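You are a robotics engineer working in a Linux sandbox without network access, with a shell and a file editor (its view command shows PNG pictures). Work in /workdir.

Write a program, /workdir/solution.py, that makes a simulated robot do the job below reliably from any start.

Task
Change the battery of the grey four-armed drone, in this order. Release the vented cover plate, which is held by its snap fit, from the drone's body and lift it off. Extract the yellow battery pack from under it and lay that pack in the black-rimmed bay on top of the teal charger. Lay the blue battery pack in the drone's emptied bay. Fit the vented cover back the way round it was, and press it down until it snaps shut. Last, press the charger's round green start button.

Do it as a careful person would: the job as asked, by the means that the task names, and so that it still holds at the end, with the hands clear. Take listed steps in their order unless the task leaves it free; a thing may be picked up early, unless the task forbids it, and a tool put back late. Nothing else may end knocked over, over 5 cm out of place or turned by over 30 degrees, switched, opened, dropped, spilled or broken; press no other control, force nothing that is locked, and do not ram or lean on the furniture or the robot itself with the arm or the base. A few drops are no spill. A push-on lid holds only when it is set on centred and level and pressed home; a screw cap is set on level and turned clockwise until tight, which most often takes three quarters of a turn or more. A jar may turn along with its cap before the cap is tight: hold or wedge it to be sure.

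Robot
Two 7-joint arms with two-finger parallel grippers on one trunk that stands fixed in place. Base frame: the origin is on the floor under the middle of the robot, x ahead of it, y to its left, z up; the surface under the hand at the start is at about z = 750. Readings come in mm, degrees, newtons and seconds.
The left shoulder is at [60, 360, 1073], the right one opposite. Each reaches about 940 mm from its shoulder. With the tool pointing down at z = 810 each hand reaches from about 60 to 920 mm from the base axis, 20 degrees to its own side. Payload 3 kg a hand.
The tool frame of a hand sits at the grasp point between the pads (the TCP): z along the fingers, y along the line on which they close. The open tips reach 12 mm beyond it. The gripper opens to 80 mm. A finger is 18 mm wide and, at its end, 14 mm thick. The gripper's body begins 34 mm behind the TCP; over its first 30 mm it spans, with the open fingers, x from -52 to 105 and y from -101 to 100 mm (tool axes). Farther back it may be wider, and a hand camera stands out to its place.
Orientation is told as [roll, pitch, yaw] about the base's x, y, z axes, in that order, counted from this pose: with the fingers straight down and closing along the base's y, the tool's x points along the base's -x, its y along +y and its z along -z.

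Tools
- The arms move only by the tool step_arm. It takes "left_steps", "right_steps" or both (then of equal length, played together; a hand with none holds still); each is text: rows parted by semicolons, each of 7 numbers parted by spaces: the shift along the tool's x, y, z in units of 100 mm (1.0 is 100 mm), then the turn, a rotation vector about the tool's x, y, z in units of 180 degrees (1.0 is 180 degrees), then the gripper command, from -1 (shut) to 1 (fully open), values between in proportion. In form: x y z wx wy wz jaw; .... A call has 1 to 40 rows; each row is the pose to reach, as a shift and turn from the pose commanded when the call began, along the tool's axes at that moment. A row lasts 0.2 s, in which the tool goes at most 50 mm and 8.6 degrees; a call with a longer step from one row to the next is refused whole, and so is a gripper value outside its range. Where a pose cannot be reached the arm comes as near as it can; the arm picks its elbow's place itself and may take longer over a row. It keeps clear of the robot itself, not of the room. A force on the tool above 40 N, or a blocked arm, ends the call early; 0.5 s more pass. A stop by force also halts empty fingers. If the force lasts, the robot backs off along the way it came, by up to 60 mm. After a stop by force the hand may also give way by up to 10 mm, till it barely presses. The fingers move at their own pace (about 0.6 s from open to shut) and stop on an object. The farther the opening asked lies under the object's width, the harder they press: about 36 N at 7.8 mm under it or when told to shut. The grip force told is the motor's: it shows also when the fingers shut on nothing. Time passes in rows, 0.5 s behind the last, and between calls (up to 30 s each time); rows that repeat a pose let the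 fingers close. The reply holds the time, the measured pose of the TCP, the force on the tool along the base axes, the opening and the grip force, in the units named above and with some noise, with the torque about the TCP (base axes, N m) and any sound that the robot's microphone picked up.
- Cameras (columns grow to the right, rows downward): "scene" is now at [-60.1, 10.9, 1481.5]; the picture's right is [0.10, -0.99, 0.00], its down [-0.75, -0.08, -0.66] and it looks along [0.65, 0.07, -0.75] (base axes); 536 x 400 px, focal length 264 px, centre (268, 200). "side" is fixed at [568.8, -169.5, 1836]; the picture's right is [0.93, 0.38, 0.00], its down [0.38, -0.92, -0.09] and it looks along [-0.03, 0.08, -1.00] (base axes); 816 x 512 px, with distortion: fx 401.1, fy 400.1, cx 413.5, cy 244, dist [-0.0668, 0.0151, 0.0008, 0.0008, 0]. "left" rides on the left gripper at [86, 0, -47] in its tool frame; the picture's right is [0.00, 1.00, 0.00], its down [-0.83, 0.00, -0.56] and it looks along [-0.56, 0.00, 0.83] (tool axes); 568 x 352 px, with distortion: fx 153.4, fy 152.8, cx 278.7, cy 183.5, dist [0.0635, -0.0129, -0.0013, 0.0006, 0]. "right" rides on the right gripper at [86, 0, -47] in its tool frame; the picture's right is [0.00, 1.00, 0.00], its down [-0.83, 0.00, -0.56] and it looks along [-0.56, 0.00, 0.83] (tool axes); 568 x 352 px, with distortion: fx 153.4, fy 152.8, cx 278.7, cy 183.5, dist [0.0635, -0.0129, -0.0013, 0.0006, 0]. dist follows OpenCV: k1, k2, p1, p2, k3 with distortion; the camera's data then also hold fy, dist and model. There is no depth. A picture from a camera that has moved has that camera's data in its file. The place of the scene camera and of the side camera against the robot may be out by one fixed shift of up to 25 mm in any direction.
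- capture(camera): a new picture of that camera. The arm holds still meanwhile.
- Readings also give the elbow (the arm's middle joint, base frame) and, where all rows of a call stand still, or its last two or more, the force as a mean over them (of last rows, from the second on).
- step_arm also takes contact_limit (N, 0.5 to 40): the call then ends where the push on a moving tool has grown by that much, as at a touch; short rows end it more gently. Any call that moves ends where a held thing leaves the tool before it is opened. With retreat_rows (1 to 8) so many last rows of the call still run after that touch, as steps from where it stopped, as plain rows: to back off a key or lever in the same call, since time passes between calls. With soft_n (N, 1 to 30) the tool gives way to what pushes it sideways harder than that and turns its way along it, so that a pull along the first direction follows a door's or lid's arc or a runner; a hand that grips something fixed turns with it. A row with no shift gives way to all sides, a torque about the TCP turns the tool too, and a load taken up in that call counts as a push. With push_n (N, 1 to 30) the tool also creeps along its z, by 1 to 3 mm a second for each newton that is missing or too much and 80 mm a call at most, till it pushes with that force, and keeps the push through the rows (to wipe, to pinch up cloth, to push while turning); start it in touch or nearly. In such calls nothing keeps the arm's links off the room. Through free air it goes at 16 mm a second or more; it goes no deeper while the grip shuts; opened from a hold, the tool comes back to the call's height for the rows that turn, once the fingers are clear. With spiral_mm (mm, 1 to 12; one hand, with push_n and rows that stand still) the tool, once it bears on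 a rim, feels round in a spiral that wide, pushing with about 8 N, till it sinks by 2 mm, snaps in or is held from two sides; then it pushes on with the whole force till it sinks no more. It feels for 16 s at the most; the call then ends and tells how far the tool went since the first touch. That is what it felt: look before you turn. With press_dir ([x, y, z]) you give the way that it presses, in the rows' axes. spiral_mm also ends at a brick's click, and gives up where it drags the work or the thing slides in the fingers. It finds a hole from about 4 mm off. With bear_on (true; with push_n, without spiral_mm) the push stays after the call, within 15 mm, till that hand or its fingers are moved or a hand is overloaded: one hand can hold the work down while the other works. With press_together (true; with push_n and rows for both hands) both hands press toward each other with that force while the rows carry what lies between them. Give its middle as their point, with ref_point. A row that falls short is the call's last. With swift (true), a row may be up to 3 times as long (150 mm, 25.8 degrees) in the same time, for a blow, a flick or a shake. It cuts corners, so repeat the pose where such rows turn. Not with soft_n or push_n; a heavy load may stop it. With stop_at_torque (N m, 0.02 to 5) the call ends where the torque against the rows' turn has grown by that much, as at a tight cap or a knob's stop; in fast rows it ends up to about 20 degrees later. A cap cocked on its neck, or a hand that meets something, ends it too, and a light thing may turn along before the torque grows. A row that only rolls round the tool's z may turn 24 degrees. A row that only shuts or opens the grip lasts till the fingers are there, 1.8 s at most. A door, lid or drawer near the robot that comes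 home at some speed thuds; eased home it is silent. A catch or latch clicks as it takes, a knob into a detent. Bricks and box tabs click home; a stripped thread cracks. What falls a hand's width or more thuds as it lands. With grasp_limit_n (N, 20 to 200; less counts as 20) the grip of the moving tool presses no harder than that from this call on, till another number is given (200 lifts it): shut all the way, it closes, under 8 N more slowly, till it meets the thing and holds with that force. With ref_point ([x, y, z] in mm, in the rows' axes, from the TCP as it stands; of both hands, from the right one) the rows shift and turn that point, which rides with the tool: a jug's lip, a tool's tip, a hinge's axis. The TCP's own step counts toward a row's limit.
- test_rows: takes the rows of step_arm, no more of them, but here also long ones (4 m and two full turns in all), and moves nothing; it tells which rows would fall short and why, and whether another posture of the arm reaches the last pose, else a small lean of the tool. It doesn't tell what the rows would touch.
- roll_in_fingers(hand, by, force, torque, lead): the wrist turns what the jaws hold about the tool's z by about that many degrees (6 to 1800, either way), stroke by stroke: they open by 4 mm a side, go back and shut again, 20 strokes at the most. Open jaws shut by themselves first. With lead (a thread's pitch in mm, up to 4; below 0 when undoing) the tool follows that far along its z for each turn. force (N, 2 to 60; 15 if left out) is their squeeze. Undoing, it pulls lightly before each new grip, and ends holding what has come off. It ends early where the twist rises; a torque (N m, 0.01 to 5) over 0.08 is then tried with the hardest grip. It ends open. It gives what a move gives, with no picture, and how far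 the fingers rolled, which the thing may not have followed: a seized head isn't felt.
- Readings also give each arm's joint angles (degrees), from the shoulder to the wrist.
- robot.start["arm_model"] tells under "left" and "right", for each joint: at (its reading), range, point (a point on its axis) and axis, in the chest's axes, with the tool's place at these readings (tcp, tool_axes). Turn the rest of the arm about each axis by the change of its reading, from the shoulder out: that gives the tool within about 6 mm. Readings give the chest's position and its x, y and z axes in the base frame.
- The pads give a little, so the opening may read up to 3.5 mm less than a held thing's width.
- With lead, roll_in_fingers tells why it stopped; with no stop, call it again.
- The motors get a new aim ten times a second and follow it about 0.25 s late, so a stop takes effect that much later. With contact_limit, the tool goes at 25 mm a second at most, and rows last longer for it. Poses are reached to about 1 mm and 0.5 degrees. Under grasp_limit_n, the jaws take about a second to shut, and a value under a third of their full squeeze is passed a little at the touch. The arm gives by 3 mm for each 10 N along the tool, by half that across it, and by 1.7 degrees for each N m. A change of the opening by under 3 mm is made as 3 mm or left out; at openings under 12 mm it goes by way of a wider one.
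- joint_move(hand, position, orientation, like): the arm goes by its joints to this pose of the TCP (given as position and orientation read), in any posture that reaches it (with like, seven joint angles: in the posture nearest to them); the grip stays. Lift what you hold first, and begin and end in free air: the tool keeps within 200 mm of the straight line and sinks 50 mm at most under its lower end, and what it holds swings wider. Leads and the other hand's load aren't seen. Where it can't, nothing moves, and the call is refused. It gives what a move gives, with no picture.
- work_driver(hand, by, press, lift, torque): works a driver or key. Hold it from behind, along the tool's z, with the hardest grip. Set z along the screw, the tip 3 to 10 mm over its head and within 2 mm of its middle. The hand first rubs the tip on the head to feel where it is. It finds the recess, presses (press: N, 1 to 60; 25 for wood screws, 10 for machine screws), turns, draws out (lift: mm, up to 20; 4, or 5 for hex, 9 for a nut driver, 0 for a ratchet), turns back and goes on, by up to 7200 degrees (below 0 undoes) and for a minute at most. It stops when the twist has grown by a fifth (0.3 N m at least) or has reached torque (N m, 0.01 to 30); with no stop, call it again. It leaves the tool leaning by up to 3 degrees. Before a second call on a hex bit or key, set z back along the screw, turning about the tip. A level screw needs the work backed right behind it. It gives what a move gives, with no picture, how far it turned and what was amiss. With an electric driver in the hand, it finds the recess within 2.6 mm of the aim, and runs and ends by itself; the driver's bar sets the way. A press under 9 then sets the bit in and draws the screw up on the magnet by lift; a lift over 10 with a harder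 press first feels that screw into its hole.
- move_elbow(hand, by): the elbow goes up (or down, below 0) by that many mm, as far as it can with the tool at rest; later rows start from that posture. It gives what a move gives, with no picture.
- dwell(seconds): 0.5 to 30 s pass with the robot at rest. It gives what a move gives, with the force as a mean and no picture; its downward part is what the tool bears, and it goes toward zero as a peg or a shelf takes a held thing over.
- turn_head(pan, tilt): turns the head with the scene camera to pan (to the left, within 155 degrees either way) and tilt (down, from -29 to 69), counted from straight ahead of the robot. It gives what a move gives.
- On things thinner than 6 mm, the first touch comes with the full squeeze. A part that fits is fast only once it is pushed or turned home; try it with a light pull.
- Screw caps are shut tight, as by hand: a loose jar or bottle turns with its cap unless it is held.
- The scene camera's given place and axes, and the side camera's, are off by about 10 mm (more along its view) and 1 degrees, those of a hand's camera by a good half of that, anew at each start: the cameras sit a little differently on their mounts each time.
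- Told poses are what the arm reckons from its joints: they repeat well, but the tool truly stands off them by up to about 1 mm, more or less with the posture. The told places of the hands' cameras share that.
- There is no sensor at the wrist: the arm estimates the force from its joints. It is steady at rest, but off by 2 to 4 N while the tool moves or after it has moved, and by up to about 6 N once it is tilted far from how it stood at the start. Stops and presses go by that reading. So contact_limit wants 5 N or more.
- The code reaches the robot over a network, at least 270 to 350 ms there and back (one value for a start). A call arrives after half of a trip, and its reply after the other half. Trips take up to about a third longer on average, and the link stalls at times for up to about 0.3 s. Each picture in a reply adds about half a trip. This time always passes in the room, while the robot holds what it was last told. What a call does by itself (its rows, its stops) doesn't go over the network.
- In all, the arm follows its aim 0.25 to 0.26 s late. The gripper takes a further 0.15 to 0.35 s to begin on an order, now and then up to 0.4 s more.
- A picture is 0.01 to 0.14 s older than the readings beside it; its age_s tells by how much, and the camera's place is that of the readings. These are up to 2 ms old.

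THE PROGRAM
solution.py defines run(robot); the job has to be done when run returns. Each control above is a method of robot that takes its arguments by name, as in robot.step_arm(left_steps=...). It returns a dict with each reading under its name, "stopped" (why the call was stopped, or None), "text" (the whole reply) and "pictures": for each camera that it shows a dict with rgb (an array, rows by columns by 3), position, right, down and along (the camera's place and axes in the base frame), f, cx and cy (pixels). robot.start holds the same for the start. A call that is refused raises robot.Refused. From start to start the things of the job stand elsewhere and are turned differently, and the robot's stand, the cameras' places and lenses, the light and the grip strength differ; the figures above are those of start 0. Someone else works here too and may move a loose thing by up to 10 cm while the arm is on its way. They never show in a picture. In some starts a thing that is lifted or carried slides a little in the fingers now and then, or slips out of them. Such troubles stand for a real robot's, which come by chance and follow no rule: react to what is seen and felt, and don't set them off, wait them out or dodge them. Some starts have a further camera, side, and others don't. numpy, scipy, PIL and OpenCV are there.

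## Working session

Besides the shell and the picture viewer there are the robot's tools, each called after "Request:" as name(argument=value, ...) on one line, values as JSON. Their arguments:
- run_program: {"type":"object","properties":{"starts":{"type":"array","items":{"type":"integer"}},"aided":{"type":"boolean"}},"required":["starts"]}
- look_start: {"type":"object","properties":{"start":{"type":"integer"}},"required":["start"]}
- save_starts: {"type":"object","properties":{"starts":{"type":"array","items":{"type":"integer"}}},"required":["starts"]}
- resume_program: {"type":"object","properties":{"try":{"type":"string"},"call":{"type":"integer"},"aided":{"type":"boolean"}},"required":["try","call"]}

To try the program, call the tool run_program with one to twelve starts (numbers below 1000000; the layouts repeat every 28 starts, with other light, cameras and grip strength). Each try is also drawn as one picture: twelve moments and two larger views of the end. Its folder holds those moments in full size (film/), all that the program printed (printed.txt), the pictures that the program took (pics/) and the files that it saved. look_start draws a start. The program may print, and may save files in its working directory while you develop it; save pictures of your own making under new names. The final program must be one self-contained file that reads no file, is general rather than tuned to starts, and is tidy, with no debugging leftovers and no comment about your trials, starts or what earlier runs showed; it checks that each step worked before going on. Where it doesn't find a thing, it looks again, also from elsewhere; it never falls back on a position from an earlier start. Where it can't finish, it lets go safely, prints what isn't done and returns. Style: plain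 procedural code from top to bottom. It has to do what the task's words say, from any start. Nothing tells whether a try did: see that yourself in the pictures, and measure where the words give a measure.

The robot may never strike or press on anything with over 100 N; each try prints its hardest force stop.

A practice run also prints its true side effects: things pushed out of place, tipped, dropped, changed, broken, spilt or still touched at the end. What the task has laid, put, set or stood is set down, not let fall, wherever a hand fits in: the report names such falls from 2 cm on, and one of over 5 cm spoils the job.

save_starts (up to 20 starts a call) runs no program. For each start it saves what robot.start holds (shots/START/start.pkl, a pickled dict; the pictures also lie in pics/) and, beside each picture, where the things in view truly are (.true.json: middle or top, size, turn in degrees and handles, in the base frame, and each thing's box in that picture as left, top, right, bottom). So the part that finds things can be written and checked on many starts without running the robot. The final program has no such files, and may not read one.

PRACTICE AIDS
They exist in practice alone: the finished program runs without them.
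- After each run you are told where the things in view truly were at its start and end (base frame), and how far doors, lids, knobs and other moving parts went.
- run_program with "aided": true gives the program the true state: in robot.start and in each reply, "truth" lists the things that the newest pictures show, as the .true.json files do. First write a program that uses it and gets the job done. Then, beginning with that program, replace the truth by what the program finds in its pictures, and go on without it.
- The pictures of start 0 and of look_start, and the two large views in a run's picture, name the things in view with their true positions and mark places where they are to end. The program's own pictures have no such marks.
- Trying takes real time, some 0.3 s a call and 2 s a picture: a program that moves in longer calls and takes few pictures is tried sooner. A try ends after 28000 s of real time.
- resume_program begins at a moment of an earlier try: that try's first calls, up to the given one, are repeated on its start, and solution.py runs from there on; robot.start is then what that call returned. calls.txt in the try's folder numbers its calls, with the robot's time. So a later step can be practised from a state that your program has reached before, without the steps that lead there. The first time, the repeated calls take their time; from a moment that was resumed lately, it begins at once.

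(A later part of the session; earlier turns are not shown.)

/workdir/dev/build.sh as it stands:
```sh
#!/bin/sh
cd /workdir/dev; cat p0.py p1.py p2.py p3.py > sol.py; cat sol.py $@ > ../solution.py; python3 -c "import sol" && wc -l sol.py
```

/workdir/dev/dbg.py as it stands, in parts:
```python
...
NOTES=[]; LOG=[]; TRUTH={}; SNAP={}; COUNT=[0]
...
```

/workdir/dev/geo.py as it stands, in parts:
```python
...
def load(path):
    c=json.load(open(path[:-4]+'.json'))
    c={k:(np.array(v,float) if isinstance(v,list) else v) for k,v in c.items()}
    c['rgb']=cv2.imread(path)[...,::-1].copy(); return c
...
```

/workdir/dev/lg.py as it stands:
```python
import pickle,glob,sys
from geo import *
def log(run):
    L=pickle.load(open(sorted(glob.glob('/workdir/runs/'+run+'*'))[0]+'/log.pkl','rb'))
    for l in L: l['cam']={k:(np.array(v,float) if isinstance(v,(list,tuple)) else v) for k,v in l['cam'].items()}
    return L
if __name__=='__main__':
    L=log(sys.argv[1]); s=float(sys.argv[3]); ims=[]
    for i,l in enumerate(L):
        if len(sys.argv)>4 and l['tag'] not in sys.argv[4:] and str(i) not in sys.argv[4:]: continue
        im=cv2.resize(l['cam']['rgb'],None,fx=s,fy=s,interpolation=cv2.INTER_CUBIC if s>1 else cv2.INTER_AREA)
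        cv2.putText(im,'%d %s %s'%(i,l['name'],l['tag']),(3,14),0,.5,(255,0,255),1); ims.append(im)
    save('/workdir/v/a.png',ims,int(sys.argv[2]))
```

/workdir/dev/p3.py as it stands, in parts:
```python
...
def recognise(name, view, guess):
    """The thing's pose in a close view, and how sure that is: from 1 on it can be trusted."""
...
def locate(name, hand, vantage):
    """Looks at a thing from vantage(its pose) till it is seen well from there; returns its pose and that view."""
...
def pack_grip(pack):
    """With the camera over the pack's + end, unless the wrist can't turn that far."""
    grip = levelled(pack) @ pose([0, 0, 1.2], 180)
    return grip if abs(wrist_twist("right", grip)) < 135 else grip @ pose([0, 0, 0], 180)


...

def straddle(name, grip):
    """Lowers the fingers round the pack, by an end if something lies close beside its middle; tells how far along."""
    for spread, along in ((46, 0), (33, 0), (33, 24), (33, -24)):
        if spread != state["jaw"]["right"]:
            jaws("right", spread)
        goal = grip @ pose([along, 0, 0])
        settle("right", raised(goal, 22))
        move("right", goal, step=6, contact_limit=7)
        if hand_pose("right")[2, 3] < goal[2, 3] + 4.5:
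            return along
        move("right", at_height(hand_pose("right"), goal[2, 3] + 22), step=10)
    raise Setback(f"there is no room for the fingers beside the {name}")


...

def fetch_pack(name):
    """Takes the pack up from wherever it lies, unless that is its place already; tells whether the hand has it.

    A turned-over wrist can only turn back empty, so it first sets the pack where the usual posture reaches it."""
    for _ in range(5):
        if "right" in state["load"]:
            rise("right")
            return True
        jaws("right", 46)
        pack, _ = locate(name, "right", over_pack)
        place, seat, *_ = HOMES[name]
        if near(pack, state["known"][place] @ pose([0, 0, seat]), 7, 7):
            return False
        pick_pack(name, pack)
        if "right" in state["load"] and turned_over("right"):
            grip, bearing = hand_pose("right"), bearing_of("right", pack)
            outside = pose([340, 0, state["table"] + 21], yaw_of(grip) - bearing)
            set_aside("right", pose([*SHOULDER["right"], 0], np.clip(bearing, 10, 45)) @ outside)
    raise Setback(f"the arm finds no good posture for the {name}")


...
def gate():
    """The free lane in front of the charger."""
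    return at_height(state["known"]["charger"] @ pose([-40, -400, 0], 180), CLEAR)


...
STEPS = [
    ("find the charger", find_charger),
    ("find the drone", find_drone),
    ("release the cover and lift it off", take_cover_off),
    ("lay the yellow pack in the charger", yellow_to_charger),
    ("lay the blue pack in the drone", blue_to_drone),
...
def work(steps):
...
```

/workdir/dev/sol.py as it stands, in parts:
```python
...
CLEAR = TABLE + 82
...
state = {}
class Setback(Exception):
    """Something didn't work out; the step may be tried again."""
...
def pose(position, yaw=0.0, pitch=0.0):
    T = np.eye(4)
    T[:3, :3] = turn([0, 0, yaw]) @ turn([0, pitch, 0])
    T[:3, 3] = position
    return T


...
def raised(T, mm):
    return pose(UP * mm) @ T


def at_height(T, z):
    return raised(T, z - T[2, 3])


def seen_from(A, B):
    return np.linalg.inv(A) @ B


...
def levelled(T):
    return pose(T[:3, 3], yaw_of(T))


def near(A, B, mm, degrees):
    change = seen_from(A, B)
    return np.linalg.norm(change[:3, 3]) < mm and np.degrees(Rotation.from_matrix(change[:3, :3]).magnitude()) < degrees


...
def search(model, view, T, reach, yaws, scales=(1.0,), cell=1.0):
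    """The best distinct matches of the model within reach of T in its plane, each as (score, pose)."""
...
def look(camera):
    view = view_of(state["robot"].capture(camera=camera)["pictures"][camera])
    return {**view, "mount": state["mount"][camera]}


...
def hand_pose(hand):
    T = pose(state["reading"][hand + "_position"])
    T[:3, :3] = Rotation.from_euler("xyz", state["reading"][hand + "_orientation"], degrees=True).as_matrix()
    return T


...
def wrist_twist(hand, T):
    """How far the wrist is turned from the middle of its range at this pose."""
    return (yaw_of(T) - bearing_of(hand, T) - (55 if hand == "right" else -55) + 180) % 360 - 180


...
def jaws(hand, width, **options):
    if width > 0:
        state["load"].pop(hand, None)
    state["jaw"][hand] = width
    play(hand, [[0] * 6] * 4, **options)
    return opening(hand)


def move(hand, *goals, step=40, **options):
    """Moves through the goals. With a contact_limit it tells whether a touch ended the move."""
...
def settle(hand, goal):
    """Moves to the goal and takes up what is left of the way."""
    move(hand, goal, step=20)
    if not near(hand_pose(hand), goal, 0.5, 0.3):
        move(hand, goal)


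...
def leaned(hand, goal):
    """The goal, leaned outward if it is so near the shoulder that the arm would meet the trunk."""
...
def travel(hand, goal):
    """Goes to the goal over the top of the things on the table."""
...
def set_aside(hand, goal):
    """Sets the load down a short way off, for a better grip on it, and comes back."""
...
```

View /workdir/v/a.png

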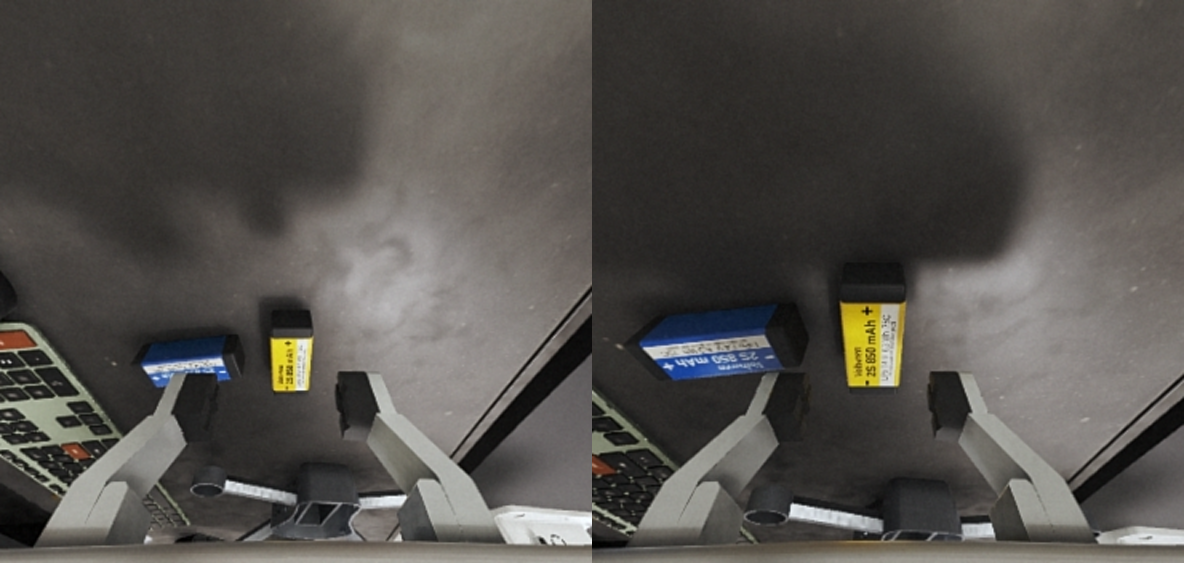

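```bash
cd /workdir; python3 - <<'E'
import json,glob
for s in range(28):
    T={}
    for f in glob.glob('shots/%d/**/*.true.json'%s,recursive=True):
        d=json.load(open(f)); d=d if isinstance(d,list) else d.get('things',d)
        for x in d: T[x['name']]=x
    g=lambda n:(T[n].get('centre',T[n].get('top'))[:2],T[n].get('yaw')) if n in T else None
    print(s,g('blue battery pack'),g('charger bay'),g('drone battery bay'))
print([(n,x.get('centre',x.get('top')),x.get('size')) for n,x in T.items() if 'key' not in n])
E
```

```text
0 ([359.0, -134.0], 113.0) ([862.0, -344.0], -90.0) ([415.0, 169.0], -102.0)
1 ([413.0, -232.0], -125.0) ([862.0, -344.0], -90.0) ([415.0, 169.0], -102.0)
2 ([435.0, -47.0], -41.0) ([812.0, -394.0], -90.0) ([365.0, 119.0], -102.0)
3 ([232.0, -300.0], 2.0) ([812.0, -344.0], -90.0) ([365.0, 169.0], -102.0)
4 ([286.0, -154.0], 27.0) ([862.0, -394.0], -90.0) ([415.0, 119.0], -102.0)
5 ([437.0, -207.0], 23.0) ([812.0, -344.0], -90.0) ([365.0, 169.0], -102.0)
6 ([235.0, -135.0], -147.0) ([812.0, -344.0], -90.0) ([365.0, 169.0], -102.0)
7 ([251.0, -72.0], 21.0) ([812.0, -344.0], -90.0) ([365.0, 169.0], -102.0)
8 ([465.0, -42.0], -176.0) ([862.0, -294.0], -90.0) ([415.0, 219.0], -102.0)
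9 ([466.0, -80.0], 8.0) ([812.0, -344.0], -90.0) ([365.0, 169.0], -102.0)
10 ([473.0, -262.0], 144.0) ([812.0, -344.0], -90.0) None
11 ([344.0, -240.0], -40.0) ([812.0, -344.0], -90.0) None
12 ([522.0, -146.0], -108.0) ([862.0, -344.0], -90.0) ([415.0, 169.0], -102.0)
13 ([368.0, -227.0], 112.0) ([812.0, -394.0], -90.0) ([365.0, 119.0], -102.0)
14 ([408.0, -334.0], -150.0) ([862.0, -394.0], -90.0) ([415.0, 119.0], -102.0)
15 ([353.0, -269.0], 89.0) ([812.0, -344.0], -90.0) None
16 ([386.0, 17.0], -43.0) ([862.0, -344.0], -90.0) ([415.0, 169.0], -102.0)
17 ([293.0, -195.0], -27.0) ([812.0, -344.0], -90.0) ([365.0, 169.0], -102.0)
18 ([300.0, -201.0], -48.0) ([812.0, -344.0], -90.0) ([365.0, 169.0], -102.0)
19 ([419.0, -343.0], -172.0) ([812.0, -394.0], -90.0) ([365.0, 119.0], -102.0)
20 ([367.0, -95.0], 122.0) ([812.0, -394.0], -90.0) ([365.0, 119.0], -102.0)
21 ([342.0, -260.0], -178.0) ([812.0, -344.0], -90.0) ([365.0, 169.0], -102.0)
22 ([394.0, -300.0], -46.0) ([862.0, -344.0], -90.0) ([415.0, 169.0], -102.0)
23 ([354.0, -370.0], 125.0) ([862.0, -394.0], -90.0) ([415.0, 119.0], -102.0)
24 ([408.0, -126.0], -99.0) ([812.0, -344.0], -90.0) ([365.0, 169.0], -102.0)
25 ([446.0, -208.0], -126.0) ([812.0, -344.0], -90.0) None
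26 ([381.0, -210.0], 68.0) ([862.0, -344.0], -90.0) ([415.0, 169.0], -102.0)
27 ([450.0, -182.0], 70.0) ([812.0, -344.0], -90.0) ([365.0, 169.0], -102.0)
[('drone frame', [365.0, 187.0, 780.0], [247.0, 311.0, 61.0]), ('yellow battery pack', [365.0, 169.0, 790.0], [70.0, 26.0, 20.0]), ('charger bay', [812.0, -344.0, 780.0], [74.0, 30.0]), ('blue battery pack', [450.0, -182.0, 760.0], [70.0, 26.0, 20.0]), ('drone battery bay', [365.0, 169.0, 753.0], [74.0, 30.0]), ('charger start button', [746.0, -420.0, 782.0], None), ('desktop computer', [823.0, 87.0, 1091.0], [490.0, 140.0, 405.0]), ('computer power button', [785.0, 21.0, 897.0], None)]
```

```bash
cd /workdir; cp dev/p3.py /tmp/p3_before.py; python3 - <<'E'
s=open('dev/p3.py').read()
a=s.index('def straddle(name, grip):'); b=s.index('def fetch_pack(name):')
new='''def straddle(grip, spread):
    """Lowers the fingers round a pack, and tells whether there was room for them."""
    if spread != state["jaw"]["right"]:
        jaws("right", spread)
    settle("right", raised(grip, 22))
    move("right", grip, step=6, contact_limit=7)
    if hand_pose("right")[2, 3] < grip[2, 3] + 4.5:
        return True
    move("right", at_height(hand_pose("right"), grip[2, 3] + 28), step=10)
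    return False


def pick_pack(name, pack):
    """Grips the pack by its sides. If something lies too close beside it, moves it clear by its ends instead."""
    grip = leaned("right", pack_grip(pack))
    move("right", raised(grip, 28), step=15)
    sure, seen = recognise(name, look("right"), pack)
    if sure < 0.75 or not near(levelled(seen), levelled(pack), 6, 5):
        state["known"][name] = seen if sure >= 0.75 else pack
        raise Setback(f"the {name} isn't where it was a moment ago")
    grip = levelled(seen) @ seen_from(levelled(pack), grip)
    by_sides = straddle(grip, 46) or straddle(grip, 33)
    if not by_sides:
        grip = grip @ pose([0, 0, 0], -90 if wrist_twist("right", grip) > 0 else 90)
        if not straddle(grip, 80):
            raise Setback(f"there is no room for the fingers round the {name}")
    spread = state["jaw"]["right"]
    if abs(jaws("right", 0) - (25.5 if by_sides else 69.5)) > 3.5:
        jaws("right", spread)
        raise Setback(f"the fingers missed the {name}")
    state["load"]["right"] = (name, seen_from(hand_pose("right"), seen))
    if not by_sides:
        free = seen_from(grip, gate())[1, 3] + seen_from(grip, state["known"]["drone"])[1, 3] / 2
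        set_aside("right", at_height(grip @ pose([0, np.copysign(95, free), 0]), state["table"] + 21))


'''
open('dev/p3.py','w').write(s[:a]+new+s[b:])
E
cat > dev/x6.py <<'E'

def truth_of(n):
    r=state['robot'].capture(camera='scene'); t={x['name']:x for x in r['truth']}[n]
    return pose([*t['centre'][:2],770],t['yaw'])
def experiment():
    blue=truth_of('blue battery pack')
    state["known"].setdefault("yellow pack", state["known"]["drone"] @ pose([0, 0, -4]))
    for rel,by_ends in PLACES:
        for _ in range(4):
            try:
                fetch_pack('yellow pack'); 
                goal=blue@rel
                mid=pose([330,-260,771],90)
                travel('right',at_height(mid,CLEAR)); set_aside('right',mid)
                jaws('right',46); y,_=locate('yellow pack','right',over_pack)
                g=pack_grip(y); g=g@pose([0,0,0],-90 if wrist_twist('right',g)>0 else 90)
                travel('right',at_height(g,CLEAR)); straddle(g,80); print('width',jaws('right',0))
                state['load']['right']=('yellow pack',seen_from(hand_pose('right'),y))
                g=goal@np.linalg.inv(state['load']['right'][1])
                if abs(wrist_twist('right',g))>135: g=g@pose([0,0,0],180)
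                travel('right',at_height(g,CLEAR)); set_aside('right',g); break
            except Setback as e: print('exp',e)
        NOTES.append('== placed')
        for _ in range(4):
            try: print(fetch_pack('yellow pack')); break
            except Setback as e: print('exp2',e)
    work(STEPS[3:])
PLACES=[(pose([5,31,0],3),True),(pose([52,4,0],90),True)]
E
python3 dev/res.py 041_start65 55 x6.py
```

```text
1088 sol.py
[0, 3, 31, 55, 70, 83, 94, 104, 115, 126, 137]
```

Request:
resume_program(try="runs/041_start65", call=55, aided=true)

```text
start 65: the program ran to its end; ended at 1980 s after 576 calls; force stops 4, the hardest at 43 N; side effects: desk riser was pushed out of place; key nmul was pressed out of turn; key nsub was pressed out of turn; yellow battery pack was let fall 3 cm into its place; picture: runs/044_start65/film.png
truly, at the start (base frame, mm): drone frame middle [365.0, 187.0, 780.0], turned -90.0 degrees; yellow battery pack middle [365.0, 169.0, 790.0], turned -90.0 degrees; charger bay top [812.0, -344.0, 780.0], turned -90.0 degrees; blue battery pack middle [466.0, -80.0, 760.0], turned 8.0 degrees; drone battery bay top [365.0, 169.0, 753.0], turned -102.0 degrees; charger start button middle [746.0, -420.0, 782.0], slid to -0.0 (shut 0.0, open 2.0); vented cover middle [369.0, 170.0, 796.0], turned -90.0 degrees; space key middle [565.0, 167.0, 755.0], slid to -0.0 (shut 0.0, open 1.0); left alt key middle [562.0, 236.0, 755.0], slid to -0.0 (shut 0.0, open 1.0); letter v key middle [582.0, 196.0, 756.0], slid to -0.0 (shut 0.0, open 1.0); letter c key middle [581.0, 214.0, 756.0], slid to -0.0 (shut 0.0, open 1.0); letter b key middle [582.0, 177.0, 756.0], slid to -0.0 (shut 0.0, open 1.0); function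 key middle [561.0, 262.0, 755.0], slid to -0.0 (shut 0.0, open 1.0); letter x key middle [580.0, 233.0, 756.0], slid to -0.0 (shut 0.0, open 1.0); letter n key middle [583.0, 159.0, 756.0], slid to -0.0 (shut 0.0, open 1.0); letter z key middle [580.0, 251.0, 756.0], slid to -0.0 (shut 0.0, open 1.0)
truly, at the end (base frame, mm): drone frame middle [363.0, 187.0, 780.0], turned -90.0 degrees; yellow battery pack middle [326.0, -290.0, 763.0], turned -4.0 degrees; charger bay top [812.0, -344.0, 780.0], turned -90.0 degrees; blue battery pack middle [466.0, -80.0, 760.0], turned 8.0 degrees; drone battery bay top [363.0, 169.0, 753.0], turned -102.0 degrees; charger start button middle [746.0, -420.0, 782.0], slid to -0.0 (shut 0.0, open 2.0); vented cover middle [390.0, 390.0, 758.0], turned -97.0 degrees; spare drone shell middle [422.0, 489.0, 765.0], turned -90.0 degrees; red printed clip middle [430.0, 485.0, 763.0], turned -90.0 degrees; grey printed clip middle [414.0, 503.0, 762.0], turned -90.0 degrees; printed socket block middle [398.0, 515.0, 767.0], turned -90.0 degrees; plastic spatula middle [278.0, 522.0, 761.0], turned 91.0 degrees; nylon belt pouch middle [526.0, 435.0, 766.0], turned -56.0 degrees; brushless motor middle [498.0, -332.0, 762.0], turned -70.0 degrees; small screwdriver middle [366.0, 526.0, 754.0], turned -103.0 degrees; pouch flap middle [568.0, 372.0, 769.0], turned to -0.0 degrees (shut 93.0, open 0.0)
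truly, parts that move: charger start button slides from 0 (shut) to 2 (open) mm: -0 at the start, -0 to -0 on the way, -0 at the end; space key slides from 0 (shut) to 1 (open) mm: -0 at the start, -0 to -0 on the way, -0 at the end; left alt key slides from 0 (shut) to 1 (open) mm: -0 at the start, -0 to -0 on the way, -0 at the end; letter v key slides from 0 (shut) to 1 (open) mm: -0 at the start, -0 to -0 on the way, -0 at the end; letter c key slides from 0 (shut) to 1 (open) mm: -0 at the start, -0 to -0 on the way, -0 at the end; letter b key slides from 0 (shut) to 1 (open) mm: -0 at the start, -0 to -0 on the way, -0 at the end; function key slides from 0 (shut) to 1 (open) mm: -0 at the start, -0 to -0 on the way, -0 at the end; letter x key slides from 0 (shut) to 1 (open) mm: -0 at the start, -0 to -0 on the way, -0 at the end
width 69.4
exp the right arm finds no way there
width 69.4
exp the right arm finds no way there
width 69.4
exp the right arm finds no way there
width 69.4
exp the right arm finds no way there
True
width 69.4
exp the right arm finds no way there
width 69.4
exp the yellow pack slipped out of the fingers
exp the yellow pack isn't where it was a moment ago
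exp the yellow pack isn't where it was a moment ago
exp2 the fingers missed the yellow pack
exp2 the yellow pack isn't where it was a moment ago
exp2 the yellow pack isn't where it was a moment ago
exp2 the fingers missed the yellow pack
Trying to lay the yellow pack in the charger: the right arm was stopped: stopped in row 3 (right hand): the force on the tool passed its limit at 40 N (the readings are from after the stop); the commanded pose is now the measured one.
Trying to lay the yellow pack in the charger: the right arm was stopped: stopped in row 3 (right hand): the force on the tool passed its limit at 43 N (the readings are from after the stop); the commanded pose is now the measured one.
Trying to lay the yellow pack in the charger: the right arm was stopped: stopped in row 3 (right hand): the force on the tool passed its limit at 40 N (the readings are from after the stop); the commanded pose is now the measured one.
Trying to lay the yellow pack in the charger: the yellow pack isn't where it was a moment ago.
Trying to lay the yellow pack in the charger: the yellow pack isn't where it was a moment ago.
Trying to lay the yellow pack in the charger: the yellow pack is nowhere to be seen.
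Trying to lay the yellow pack in the charger: the yellow pack isn't where it was a moment ago.
Trying to lay the yellow pack in the charger: the yellow pack isn't where it was a moment ago.
Not done: lay the yellow pack in the charger; lay the blue pack in the drone; snap the cover back on; press the start button; draw the hand back.
```

```bash
cd /workdir; python3 dev/c.py 044 65 '.' 60 j; grep -n '^==\|^!!' runs/044_start65/notes.txt
```

```text
56 scene #0 y[363,169,790] -90 t0 b[466,-80,760] 8 t0 d[363,169,753] -102 t v[384,396,804] -90 t0
57 R 436 -151 872.7|0 -0 100  o45.9 [-33,5,60,150,-9,27,-64] 
59 R 365 168 840.9|0 0 78  o45.9 [22,37,39,112,-34,42,4] 
60 right #1 v[384,395,804] -90 t0
 (yellow pack) -> 1.29 [364.5 168.3 799.7 0. -0. -90.2] 0.5s
62 R 364 168 838.6|0 -0 90  o45.9 [20,38,40,112,-36,42,-6] 
63 right #2
 (yellow pack) -> 1.41 [364.5 168.7 799.7 0. -0. -90.4] 0.4s
64 R 364 169 828.6|0 0 90  o45.9 [21,39,39,111,-37,42,-5] 
65 right #3
 (yellow pack) -> 1.41 [364.6 168.1 799.7 -0. -0. -90.3] 0.4s
66 R 366 169 823.1|0 -0 90  o45.9 [21,40,40,111,-38,42,-4] 
67 R 364 168 823.5|0 -0 90  o45.9 [21,40,40,111,-38,42,-4] 
68 R 364 168 800.9|0 0 90  o45.9 [22,43,38,110,-40,41,-4] 
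69 R 364 168 800.8|0 0 90  o25.5 [22,43,38,110,-40,40,-4] 
70 R 364 168 832.1|0 0 90  o25.5 [20,39,40,111,-37,43,-6] 
73 R 364 168 856.4|-0 0 90  o25.5 [19,36,42,112,-35,45,-7] 
74 REFUSED joint_move it found no way there; nothing moved
75 R joint 330 -260 856.9|0 -0 90  o25.5 [-41,-53,84,169,76,55,-118] 
76 R 330 -260 832.4|-0 0 90  o25.5 [-46,-50,92,168,82,50,-121] 
77 R 330 -260 850.0|-0 0 90  o25.5 [-42,-51,86,169,77,52,-118] 
78 R 330 -260 790.6|0 -0 90  o25.5 [-56,-49,105,165,92,47,-127] 
79 R 330 -260 772.9|0 -0 90  o25.5 [-61,-51,110,163,96,47,-130] force on the tool changed b
80 R 330 -260 772.9|0 -0 90  o46.5 [-61,-51,110,163,96,47,-130] 
81 R 330 -260 793.3|-0 0 90  o46.5 [-56,-49,104,165,92,47,-127] 
82 R 329 -259 831.4|-0 0 90  o46.5 [-46,-48,92,168,81,49,-120] 
83 R 329 -259 831.4|-0 0 90  o46.5 [-46,-48,92,168,81,49,-120] 
86 R 330 -260 857.3|-0 0 90  o46.5 [-40,-51,83,169,75,53,-117] 
87 R joint 330 -260 856.6|1 0 90  o46.5 [57,12,-43,144,-161,-28,89] 
88 R 330 -260 832.1|1 1 90  o46.5 [52,16,-38,144,-155,-25,82] 
89 right #4 y[330,-258,760] -90 t0 v[384,395,804] -91 t0
 (yellow pack) -> 1.35 [ 330.5 -259. 769.7 -0. -0. -89.9] 0.3s
90 test right : row 11, 12 (row 11: joint 6, 7 at its end (1 is at the shoulder); short by 3.0 mm and 7.0 degrees; another posture of the arm reach
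92 R 330 -260 856.9|1 0 90  o46.5 [63,14,-49,144,-157,-29,84] 
93 R joint 330 -258 856.9|-0 0 -0  o46.5 [54,11,-37,144,-164,-27,-176] 
94 R 330 -260 832.1|0 -0 0  o46.5 [48,14,-33,145,-158,-23,-184] 
95 R 330 -260 832.1|0 -0 0  o80.1 [48,14,-33,145,-158,-23,-184] 
96 R 330 -259 792.6|0 -0 0  o80.1 [38,20,-25,145,-151,-17,-193] 
97 R 331 -259 793.1|0 0 -0  o80.1 [38,20,-25,144,-151,-18,-193] 
98 R 330 -260 770.2|-0 -0 0  o80.1 [32,23,-19,144,-148,-14,-196] 
99 R 330 -260 770.5|0 -0 -0  o69.4 [31,23,-19,144,-148,-14,-197] 
100 R 330 -260 832.4|0 -0 -0  o69.4 [51,15,-37,145,-156,-23,-186] 
101 test right : row 7, 8, 9, 10, 11, 12, 13, 14 (row 7: joint 5, 6, 7 at its end (1 is at the shoulder); short by 17.0 mm and 8.0 degrees; another 
103 R 330 -260 856.3|0 -0 -0  o69.4 [56,11,-41,145,-163,-26,-179] 
104 REFUSED joint_move it found no way there; nothing moved
105 REFUSED joint_move it found no way there; nothing moved
106 test right : row 5, 6, 7, 8, 9, 10, 11, 12, 13 (row 5: joint 5, 7 at its end (1 is at the shoulder); short by 2.0 mm and 4.0 degrees; another po
108 R joint 330 -260 856.3|0 -0 90  o69.4 [57,11,-42,145,-162,-27,89] 
109 R 329 -260 832.2|0 -0 90  o69.4 [51,15,-38,145,-155,-23,82] 
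110 R 330 -260 850.3|0 -0 90  o69.4 [60,13,-46,145,-157,-26,84] 
111 R 329 -260 791.4|0 0 90  o69.4 [44,21,-32,146,-142,-18,67] 
112 R 330 -260 770.7|0 -0 90  o69.4 [35,23,-25,146,-137,-15,61] force on the tool changed b
113 R 330 -260 770.7|0 -0 90  o80.1 [35,23,-25,146,-137,-15,61] 
114 R 329 -260 793.4|-0 0 90  o80.1 [44,21,-33,147,-142,-18,66] 
115 R 329 -261 831.3|-0 -0 90  o80.1 [56,16,-44,146,-150,-24,76] 
116 R 329 -261 831.2|-0 -0 90  o45.9 [56,16,-44,146,-150,-24,76] 
118 R 330 -260 832.7|0 -1 -180  o45.9 [53,16,-39,144,-155,-25,-7] 
119 right #5 y[330,-261,760] 0 t0
 (yellow pack) -> 1.34 [ 330.9 -261.2 769.7 -0. -0. -0. ] 0.3s
121 R 331 -260 831.5|0 -0 90  o45.9 [72,22,-63,149,-132,-28,56] 
115:== placed
249:== placed
369:== lay the yellow pack in the charger @429
378:!! the right arm was stopped: stopped in row 3 (right hand): the force on the tool passed its limit at 40 N (the readings are from after the stop); the commanded pose is now the measured one
379:== lay the yellow pack in the charger @437
386:!! the right arm was stopped: stopped in row 3 (right hand): the force on the tool passed its limit at 43 N (the readings are from after the stop); the commanded pose is now the measured one
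387:== lay the yellow pack in the charger @443
394:!! the right arm was stopped: stopped in row 3 (right hand): the force on the tool passed its limit at 40 N (the readings are from after the stop); the commanded pose is now the measured one
395:== lay the yellow pack in the charger @449
430:!! the yellow pack isn't where it was a moment ago
431:== lay the yellow pack in the charger @483
446:!! the yellow pack isn't where it was a moment ago
447:== lay the yellow pack in the charger @496
512:!! the yellow pack is nowhere to be seen
513:== lay the yellow pack in the charger @559
551:!! the yellow pack isn't where it was a moment ago
552:== lay the yellow pack in the charger @594
587:!! the yellow pack isn't where it was a moment ago
```

```bash
cd /workdir; python3 dev/c.py 044 65 '^3[0-9][0-9] ' 150 j | sed -n 1,150p | cut -c1-150
```

```text
300 R 595 -156 857.0|-0 -0 -177  o46.2 [16,22,4,122,-2,34,-160] 
301 R joint 440 -260 940.2|0 18 -0  o46.2 [17,-5,-4,143,4,59,10] 
302 right #31 y[326,-291,763] -4 t90 b[466,-80,760] 8 t0 d[363,169,753] -102 t v[384,395,803] -91 t1
 spot(yellow pack) -> None 1.8s
303 scene #32
 spot(yellow pack) -> [ 322. -314. 770. 0. 0. 170.] 2.1s
306 R joint 321 -313 856.7|-1 3 -10  o46.2 [47,11,-42,146,-164,-29,-178] 
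307 R 323 -315 832.7|-2 4 -10  o46.2 [42,16,-38,146,-158,-26,-184] 
308 right #33 v[385,395,803] -91 t1
 (yellow pack) -> 0.82 [ 330.4 -288.7 769.7 0. 0. 176.5] 11.2s
310 R 348 -335 842.3|0 1 -3  o46.2 [34,14,-36,144,-159,-26,-195] 
311 right #34 v[384,395,803] -91 t1
 (yellow pack) -> 0.88 [ 327.6 -293.7 769.7 -0. -0. 176.1] 10.9s
313 R 311 -247 831.7|-1 2 -4  o46.2 [53,15,-34,145,-160,-24,-173] 
314 right #35 v[384,396,803] -91 t1
 (yellow pack) -> 1.03 [ 331.3 -290.9 769.7 0. 0. 176.6] 14.9s
315 R 331 -292 799.2|-1 2 -3  o46.2 [36,21,-29,145,-151,-21,-196] 
316 right #36 v[385,395,803] -91 t1
 (yellow pack) -> 0.91 [ 343.3 -294.8 751.5 -4.1 7. 176.8] 13.2s
== placed
317 R 331 -292 799.3|-1 2 -3  o46.2 [36,21,-29,145,-151,-21,-195] 
318 R 331 -291 832.0|-0 2 -3  o46.2 [44,16,-36,145,-157,-25,-188] 
320 R 344 -296 832.4|-0 1 -3  o46.2 [42,16,-35,144,-157,-25,-189] 
321 right #37
 (yellow pack) -> 0.77 [ 338.3 -293.5 743.6 3.5 7.7 176.3] 14.7s
323 R 355 -340 842.3|0 1 -4  o46.2 [35,15,-36,143,-159,-26,-195] 
324 right #38
 (yellow pack) -> 0.75 [ 334.2 -280.4 739.1 1. -1.2 176.7] 10.7s
326 R 322 -246 831.4|-1 1 -4  o46.2 [52,16,-34,144,-159,-24,-176] 
327 right #39 v[384,395,803] -91 t1
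 (yellow pack) -> 0.84 [ 341.3 -305.2 750.8 -8.6 7. 179.8] 11.7s
328 scene #40
 spot(yellow pack) -> [ 574. -112. 770. 0. 0. 0.] 1.7s
329 test right : row 6, 7, 8, 9, 10, 11, 12, 13, 14, 15, 16, 17, 18, 19, 20, 21, 22, 23, 24, 25 (row 6: joint 5, 7 at its end (1 is at the shoulder)
331 R 322 -247 857.8|-1 1 -4  o46.2 [57,11,-38,144,-164,-28,-169] 
332 R joint 574 -112 856.7|0 -0 -180  o46.2 [19,22,6,123,-4,34,-151] 
333 R 575 -111 832.6|0 0 -180  o46.2 [21,25,4,122,-3,32,-151] 
334 right #41 v[385,395,803] -91 t1
 (yellow pack) -> 0.66 [ 583.3 -105.3 769.7 0. 0. 2.2] 11.9s
336 R 554 -68 841.9|0 0 180  o46.2 [24,24,5,122,-4,33,-145] 
337 right #42 v[384,395,803] -91 t1
 (yellow pack) -> 1.09 [ 575. -108.9 733.9 -2.9 -13.6 5. ] 12.5s
339 R 552 -65 841.9|-0 0 -175  o46.2 [23,24,7,122,-5,32,-150] 
340 right #43 v[385,395,803] -91 t1
 (yellow pack) -> 0.96 [ 594.3 -107.7 741.4 -2.4 -2. 1.5] 14.6s
342 R 615 -152 832.4|-0 -0 -179  o46.2 [16,28,3,117,-2,34,-159] 
343 right #44
 (yellow pack) -> 0.91 [512.8 -63.6 681.8 2. -2.1 1.4] 13.2s
344 test right : row 25 (row 25: joint 2, 7 at its end (1 is at the shoulder); short by 3.0 mm and 86.0 degrees; another posture of the arm reaches 
346 R 615 -152 856.4|0 -0 -179  o46.2 [16,25,3,118,-2,36,-158] 
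347 R joint 440 -260 940.2|0 18 0  o46.2 [16,-5,-3,143,4,59,10] 
348 right #45
 spot(yellow pack) -> None 2.1s
349 scene #46
 spot(yellow pack) -> [ 322. -314. 770. 0. 0. 170.] 1.5s
352 R joint 322 -314 857.1|-1 4 -10  o46.2 [48,11,-43,146,-164,-29,-178] 
353 R 322 -314 831.6|-1 4 -10  o46.2 [42,15,-38,147,-157,-25,-186] 
354 right #47
 (yellow pack) -> 0.75 [ 329.1 -295.5 769.7 -0. 0. 176. ] 11.3s
356 R 334 -361 843.5|-0 3 -10  o46.2 [34,14,-40,146,-160,-27,-193] 
357 right #48
 (yellow pack) -> 0.91 [ 327.4 -292.2 769.7 0. 0. 176.3] 14.6s
359 R 310 -246 832.3|-1 2 -4  o46.2 [53,15,-34,145,-160,-25,-174] 
360 right #49 v[384,395,803] -91 t1
 (yellow pack) -> 1.03 [ 331.6 -291.1 769.7 0. 0. 176.3] 12.4s
361 R 332 -291 799.0|-0 2 -3  o46.2 [34,20,-26,145,-153,-20,-192] 
362 right #50 v[385,395,803] -91 t1
 (yellow pack) -> 0.89 [ 330.2 -290.8 769.7 0. -0. 176.1] 11.5s
363 R 330 -291 793.4|-1 2 -4  o46.2 [34,21,-26,145,-153,-19,-192] 
364 R 330 -291 793.4|-0 2 -4  o46.2 [32,21,-25,145,-152,-20,-193] 
365 R 331 -290 771.2|-0 2 -4  o46.2 [27,24,-20,144,-149,-16,-196] 
366 R 331 -290 771.2|-0 2 -4  o19.6 [27,24,-20,144,-149,-16,-196] 
367 R 331 -290 771.2|-0 2 -4  o45.4 [27,24,-20,144,-149,-16,-196] 
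368 R 331 -290 771.2|-0 2 -4  o45.4 [27,24,-20,144,-149,-16,-196] 
369 R 331 -290 832.0|-0 2 -4  o45.4 [45,15,-37,145,-157,-25,-188] 
371 right #51 y[326,-290,763] -4 t90
 (yellow pack) -> 0.90 [ 330.3 -288.4 769.7 0. 0. 175.7] 13.8s
373 R 347 -334 842.7|-0 1 -4  o45.4 [38,14,-38,144,-159,-26,-194] 
374 right #52
 (yellow pack) -> 0.88 [ 327.2 -293.1 769.7 -0. -0. 175.7] 14.5s
376 R 312 -247 832.0|-2 2 -5  o45.4 [54,15,-36,145,-159,-25,-174] 
377 right #53 v[384,395,803] -91 t1
 (yellow pack) -> 1.06 [ 331.3 -290.2 769.7 0. 0. 175.7] 14.5s
378 R 332 -290 799.3|-0 2 -4  o45.4 [35,20,-28,144,-152,-21,-193] 
379 right #54 v[385,395,803] -91 t1
 (yellow pack) -> 0.91 [ 343.5 -294.7 751.2 -0.5 7.7 176.6] 14.1s
380 R 332 -289 799.4|-0 2 -4  o45.4 [35,20,-28,144,-152,-21,-193] 
381 R 331 -290 831.5|-0 2 -4  o45.4 [42,15,-33,145,-159,-25,-186] 
383 R 344 -294 833.2|-0 1 -4  o45.4 [41,16,-33,144,-159,-25,-187] 
384 right #55
 (yellow pack) -> 0.75 [ 337.4 -292.9 743.3 -1. 3. 175.9] 10.7s
386 R 361 -341 841.2|0 0 -3  o45.4 [32,15,-33,142,-160,-26,-195] 
387 right #56
 (yellow pack) -> 0.78 [ 327.4 -293.3 769.7 -0. -0. 175.9] 10.0s
389 R 310 -247 831.5|-2 2 -4  o45.4 [55,15,-36,146,-159,-25,-175] 
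390 right #57
 (yellow pack) -> 1.02 [ 331.7 -290. 769.7 0. 0. 175.9] 13.3s
391 R 332 -289 799.8|-1 2 -4  o45.4 [36,20,-28,144,-152,-21,-193] 
392 right #58
 (yellow pack) -> 0.85 [ 343.3 -294.8 751.7 -3.4 9. 177.2] 11.1s
393 R 332 -289 799.9|-1 2 -4  o45.4 [36,20,-28,144,-152,-21,-193] 
394 R 332 -289 832.4|-0 2 -4  o45.4 [43,15,-34,145,-158,-25,-186] 
396 R 344 -294 831.8|-0 1 -3  o45.4 [41,16,-34,144,-158,-24,-188] 
397 right #59
 (yellow pack) -> 0.76 [ 337.6 -292.3 742.4 -0.4 0.6 175.9] 13.6s
399 R 355 -339 842.4|0 1 -4  o45.4 [33,14,-35,143,-160,-26,-194] 
400 right #60
 (yellow pack) -> 0.72 [ 333. -281.5 745.3 8.3 2.8 174.7] 12.5s
402 R 320 -246 831.4|-1 1 -4  o45.4 [54,16,-36,145,-157,-25,-178] 
403 right #61 v[384,396,803] -91 t1
 (yellow pack) -> 0.77 [ 345.5 -307.3 743.6 -7.7 3.6 177.6] 11.4s
404 scene #62
 spot(yellow pack) -> [ 574. -112. 770. 0. 0. 0.] 2.2s
405 test right : row 6, 7, 8, 9, 10, 11, 12, 13, 14, 15, 16, 17, 18, 19, 20, 21, 22, 23, 24, 25 (row 6: joint 5, 7 at its end (1 is at the shoulder)
407 R 320 -245 857.6|-1 1 -4  o45.4 [59,12,-40,144,-163,-28,-171] 
408 R joint 574 -112 856.6|0 0 -180  o45.4 [19,22,5,123,-4,34,-151] 
409 R 574 -112 833.0|0 -0 180  o45.4 [19,25,5,122,-4,32,-150] 
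410 right #63 v[385,395,803] -91 t1
 (yellow pack) -> 1.09 [ 599.4 -104.1 769.7 0. 0. 2.9] 15.3s
412 R 599 -104 830.9|0 0 -177  o45.4 [20,29,4,116,-4,34,-154] 
413 right #64
 (yellow pack) -> 1.09 [ 604.4 -102.3 769.7 0. 0. 1.8] 12.9s
414 R 604 -103 799.1|0 0 -178  o45.4 [20,33,4,115,-4,31,-153] 
415 right #65
 (yellow pack) -> 1.08 [ 607.3 -103.1 769.7 -0. 0. 2.4] 15.8s
416 R 607 -103 792.8|0 0 -178  o45.4 [20,34,4,114,-5,31,-153] 
417 R 607 -103 792.4|0 0 -178  o45.4 [20,34,4,114,-5,31,-153] force on the tool changed b
418 R 607 -102 798.7|0 0 -178  o45.4 [20,34,4,114,-5,31,-153] 
419 R 607 -102 798.8|0 0 -178  o32.5 [20,34,4,114,-5,31,-153] 
420 R 608 -104 793.1|0 0 -178  o32.5 [20,34,4,114,-5,31,-153] 
421 R 608 -102 792.5|0 0 -178  o32.5 [20,34,4,114,-5,31,-153] 
422 R 608 -102 791.3|0 0 -178  o32.5 [20,35,4,114,-5,31,-153] force on the tool changed b
423 R 607 -103 798.2|0 0 -178  o32.5 [20,34,5,114,-5,31,-153] 
424 R 607 -102 798.5|0 0 -178  o80.1 [20,34,5,114,-5,31,-153] 
425 R 608 -104 792.8|0 -0 92  o80.1 [36,35,-11,113,12,32,-76] 
426 R 607 -104 792.9|-0 0 92  o80.1 [36,35,-11,114,12,31,-75] 
427 R 607 -103 771.9|0 0 93 F-1,1,4 o79.8 [36,38,-10,113,12,30,-75] click
428 R 607 -103 771.4|0 0 92  o0.0 [36,38,-10,113,12,30,-75] click, click, click, click
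429 R 607 -103 771.3|0 0 93  o79.5 [36,38,-10,113,12,30,-75] click, click, click, click
== lay the yellow pack in the charger @429
430 R 607 -103 771.3|0 0 93  o46.5 [36,38,-10,113,12,29,-75] click
431 R 607 -103 831.2|0 0 93  o46.5 [38,30,-13,114,11,35,-74] 
433 R 604 -102 832.4|0 0 169  o46.5 [23,29,1,115,-1,34,-142] held thing left the tool; t
434 R 604 -102 832.4|0 0 169  o46.5 [23,29,1,115,-1,34,-142] 
435 R 604 -102 831.6|0 0 -178  o46.5 [21,29,4,115,-3,34,-154] 
436 right #66 v[390,390,758] -97 t0
 (yellow pack) -> 1.06 [619.6 -89.3 769.7 0. -0. 7.1] 14.2s
437 R 609 -98 821.6|-0 0 -177  o46.5 [21,31,4,114,-4,34,-154] force on the tool passed it
!! the right arm was stopped: stopped in row 3 (right hand): the force on the tool passed 
== lay the yellow pack in the charger @437
```

```bash
cd /workdir; cat dev/dw.py; grep -h "slipped" runs/*/printed.txt | sort | uniq -c; python3 - <<'E'
import pickle,cv2,numpy as np
L=pickle.load(open('runs/044_start65/log.pkl','rb'))
ims=[L[i]['cam']['rgb'][:,60:500] for i in (64,65,49,50)]
im=np.vstack([np.hstack(ims[:2]),np.hstack(ims[2:])])
cv2.imwrite('v/a.png',cv2.resize(im,None,fx=1.4,fy=1.4,interpolation=cv2.INTER_CUBIC)[...,::-1])
E
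```

```text
from sol import *
from lg import log
from geo import save
import pickle,glob,sys
np.set_printoptions(precision=2,suppress=True,linewidth=200)
OUT='/workdir/v/a.png'; _L={}
def V(run,i):
    if run not in _L:
        _L[run]=log(run); t={}
        for l in _L[run]: t={**t,**l['truth']}; l['truth']=t
    l=_L[run][i]; v=view_of(l['cam']); v['l']=l; v['raw']=l['cam']['rgb']; v['mount']=l['mount']; return v
def N(run): V(run,0); return len(_L[run])
def handT(v):
    r=v['l']['reading']; h=v['l']['name']; T=pose(r[h+'_position']); T[:3,:3]=Rotation.from_euler('xyz',r[h+'_orientation'],degrees=True).as_matrix(); return T
def six(E): return np.r_[E[:3,3],Rotation.from_matrix(E[:3,:3]).as_rotvec(degrees=True)]
def overlay(v,model,T,s=2,crop=None,gamma=1,check=True,centre=None):
    im=cv2.resize((255*(v['raw']/255.)**gamma).astype(np.uint8),None,fx=s,fy=s,interpolation=cv2.INTER_CUBIC)
    if model is not None:
        P=project(v,T,model[:,:3]); px,ac,f=measure(model,v,T,1); ok=f&(abs(((P-px)*ac).sum(1))<1)
        for p,o in zip(P,ok): cv2.circle(im,tuple(((p+.5)*s-.5).round().astype(int)),1,(0,255,0) if o or not check else (255,0,0),-1)
    if crop:
        c=(project(v,T,np.zeros((1,3)))[0] if centre is None else np.array(centre))*s; im=cv2.getRectSubPix(im,crop,tuple(map(float,c)))
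    return im
     11 Trying to lay the blue pack in the drone: the blue pack slipped out of the fingers.
      7 Trying to lay the yellow pack in the charger: the yellow pack slipped out of the fingers.
      3 Trying to release the cover and lift it off: the cover slipped out of the fingers.
      9 Trying to snap the cover back on: the cover slipped out of the fingers.
      1 exp the yellow pack slipped out of the fingers
      1 the cover slipped out of the fingers [366.7, 264.3, 831.6]
```

View /workdir/v/a.png

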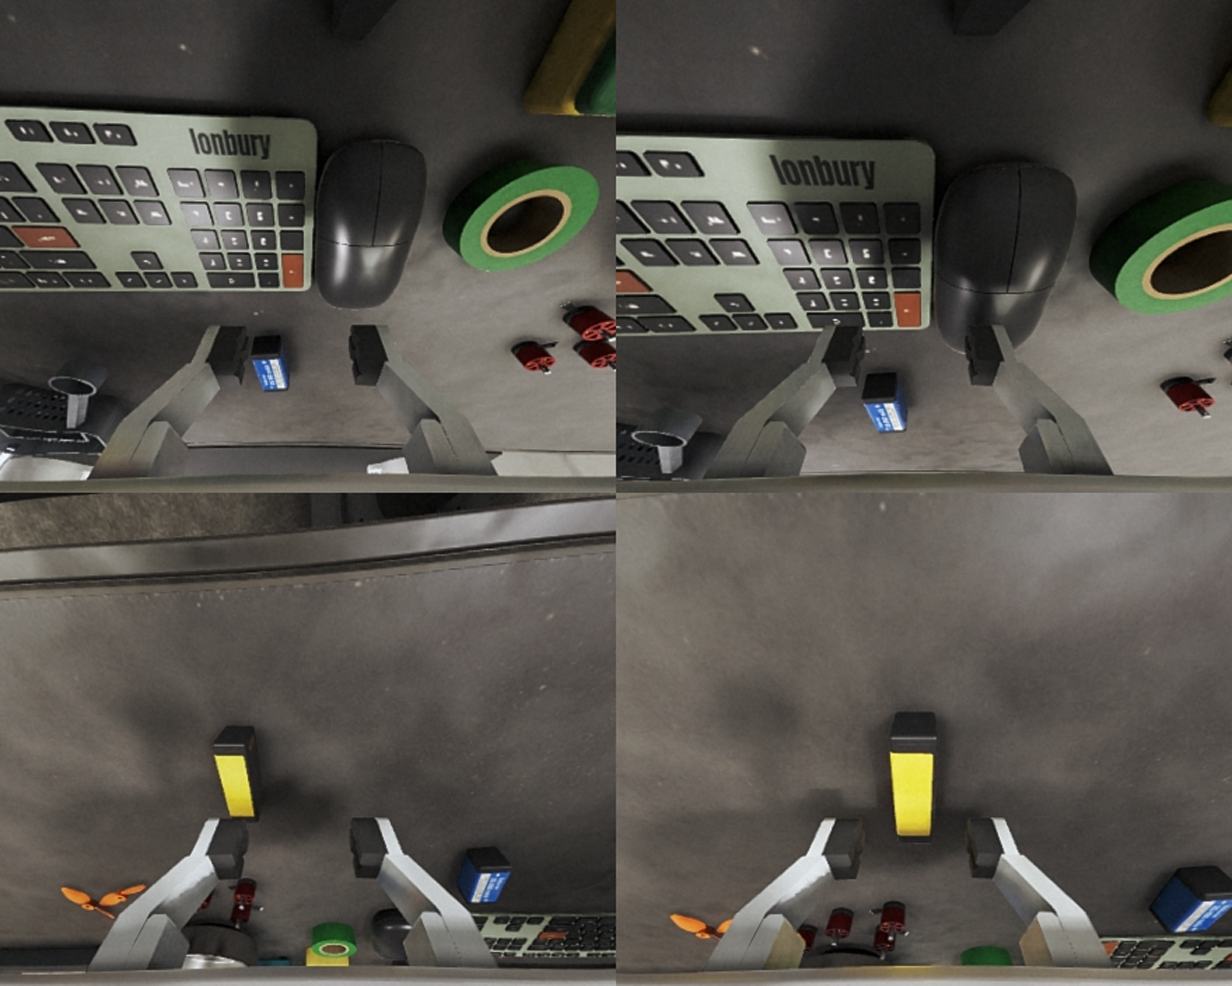

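```bash
cd /workdir; cat /tmp/q4.py; python3 - <<'E'
import glob,re
for f in sorted(glob.glob('runs/*/notes.txt')):
    L=open(f).read().split('\n')
    for i,l in enumerate(L):
        if l.startswith('!!') and 'pack slipped' in l:
            nm='yellow' if 'yellow' in l else 'blue ba'
            mv=[k for k in range(i) if re.match(r'\d+ \d+s \w+ right',L[k])]
            g=max(k for k in mv if re.search(r' o2[45]\.',L[k]) and not re.search(r' o2[45]\.',L[mv[mv.index(k)-1]]))
            P=lambda k:re.match(r'\d+ (\d+)s \w+ right (\[.*?\])',L[k]).groups()
            after=next((m for x in L[i:] for m in re.findall(nm+r' ?(\[.*?\] \S+ t\S+)',x)),None)
            print(f[5:17],nm[:4],'grip',P(g),'lost',P(mv[-1]),'moves',len([k for k in mv if k>g]),'->',after)
E
```

```text
import sys; sys.path.insert(0,'/workdir/dev')
from dw import *
import os,re,dw
rng=np.random.default_rng(int(sys.argv[1])); tot=0; E=[]
for d in sorted(glob.glob('/workdir/runs/03[019]_start*'))[int(sys.argv[1])::2]:
    run=os.path.basename(d); L=open(d+'/notes.txt').read().split('\n'); i=None
    for l in L:
        m=re.search(r'capture \w+ #(\d+)',l)
        if m: i=int(m.group(1))
        m=re.search(r'recognise\((\w+) pack',l)
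        if not m: continue
        v=V(run,i); tr=v['l']['truth']; t=tr.get(m.group(1)+' battery pack')
        if t is None: continue
        b=tr['drone battery bay']; state.update(table=750.,known={'drone':pose([*b['top'][:2],804],b['yaw'])})
        T0=pose(np.array(t['centre'])+[0,0,10],t['yaw'])
        g=T0@pose([*rng.uniform(-15,15,2),0],rng.uniform(-6,6))
        s,T=recognise(m.group(1)+' pack',v,g); e=six(seen_from(T0,T)); tot+=1; E.append(e)
        if s<1 or np.hypot(*e[:2])>4 or abs(e[2])>2 or abs(e[3:]).max()>3: print(run,i,m.group(1),'%.2f'%s,e,t.get('tilt'),flush=True)
    dw._L.pop(run,None)
print(tot)
026_start14/ blue grip ('161', '[409.2, -334.9, 770.4]') lost ('166', '[414.2, -136.1, 831.6]') moves 2 -> [413, -177, 760] -100 t0
026_start17/ yell grip ('116', '[364.1, 168.3, 801.1]') lost ('120', '[377.3, -34.0, 833.5]') moves 2 -> [360, 11, 760] -102 t0
026_start17/ yell grip ('136', '[359.7, 9.9, 772.0]') lost ('140', '[369.4, -78.6, 832.0]') moves 2 -> [365, -34, 760] -100 t0
026_start17/ blue grip ('215', '[333.9, -108.7, 771.4]') lost ('217', '[334.3, -109.2, 832.0]') moves 1 -> [334, -114, 760] -22 t0
029_start3/n blue grip ('182', '[232.8, -300.1, 773.7]') lost ('186', '[351.8, -258.7, 784.5]') moves 2 -> [307, -275, 760] 2 t0
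030_start17/ blue grip ('195', '[338.0, -163.8, 771.4]') lost ('199', '[358.5, -32.3, 831.3]') moves 2 -> [353, -76, 760] -45 t0
030_start17/ blue grip ('217', '[351.7, -77.3, 771.5]') lost ('219', '[352.1, -77.5, 820.4]') moves 1 -> [351, -79, 760] -45 t0
031_start37/ blue grip ('161', '[465.4, -80.2, 770.4]') lost ('169', '[367.1, 64.2, 835.8]') moves 3 -> [368, 16, 760] -65 t0
031_start39/ yell grip ('118', '[363.8, 166.8, 801.2]') lost ('123', '[393.9, -201.2, 831.4]') moves 2 -> [391, -155, 760] -90 t0
031_start39/ yell grip ('138', '[391.3, -154.9, 770.8]') lost ('142', '[401.0, -278.5, 831.0]') moves 2 -> [408, -236, 760] -74 t0
039_start42/ yell grip ('117', '[413.5, 119.1, 801.8]') lost ('121', '[443.2, -102.6, 832.6]') moves 2 -> [438, -56, 760] -90 t0
039_start42/ yell grip ('136', '[438.8, -56.9, 772.3]') lost ('141', '[464.2, -261.9, 832.0]') moves 2 -> [460, -216, 760] -90 t0
041_start61/ blue grip ('154', '[438.4, -206.1, 771.5]') lost ('160', '[365.3, -0.4, 832.0]') moves 2 -> [370, -14, 760] -54 t0
041_start63/ blue grip ('175', '[251.3, -72.2, 771.5]') lost ('176', '[252.0, -71.6, 815.6]') moves 1 -> [252, -73, 760] 22 t0
041_start65/ yell grip ('111', '[365.1, 168.2, 800.0]') lost ('116', '[403.1, -136.6, 831.4]') moves 2 -> [396, -84, 760] -90 t0
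041_start67/ blue grip ('169', '[343.1, -238.2, 770.6]') lost ('171', '[343.6, -239.0, 820.6]') moves 1 -> [346, -238, 760] -39 t0
041_start67/ blue grip ('201', '[344.9, -237.9, 770.1]') lost ('202', '[344.8, -238.4, 820.8]') moves 1 -> [346, -239, 760] -39 t0
042_start65/ blue grip ('182', '[466.4, -80.5, 770.3]') lost ('187', '[366.7, -0.7, 832.6]') moves 2 -> [357, -8, 760] -59 t0
```

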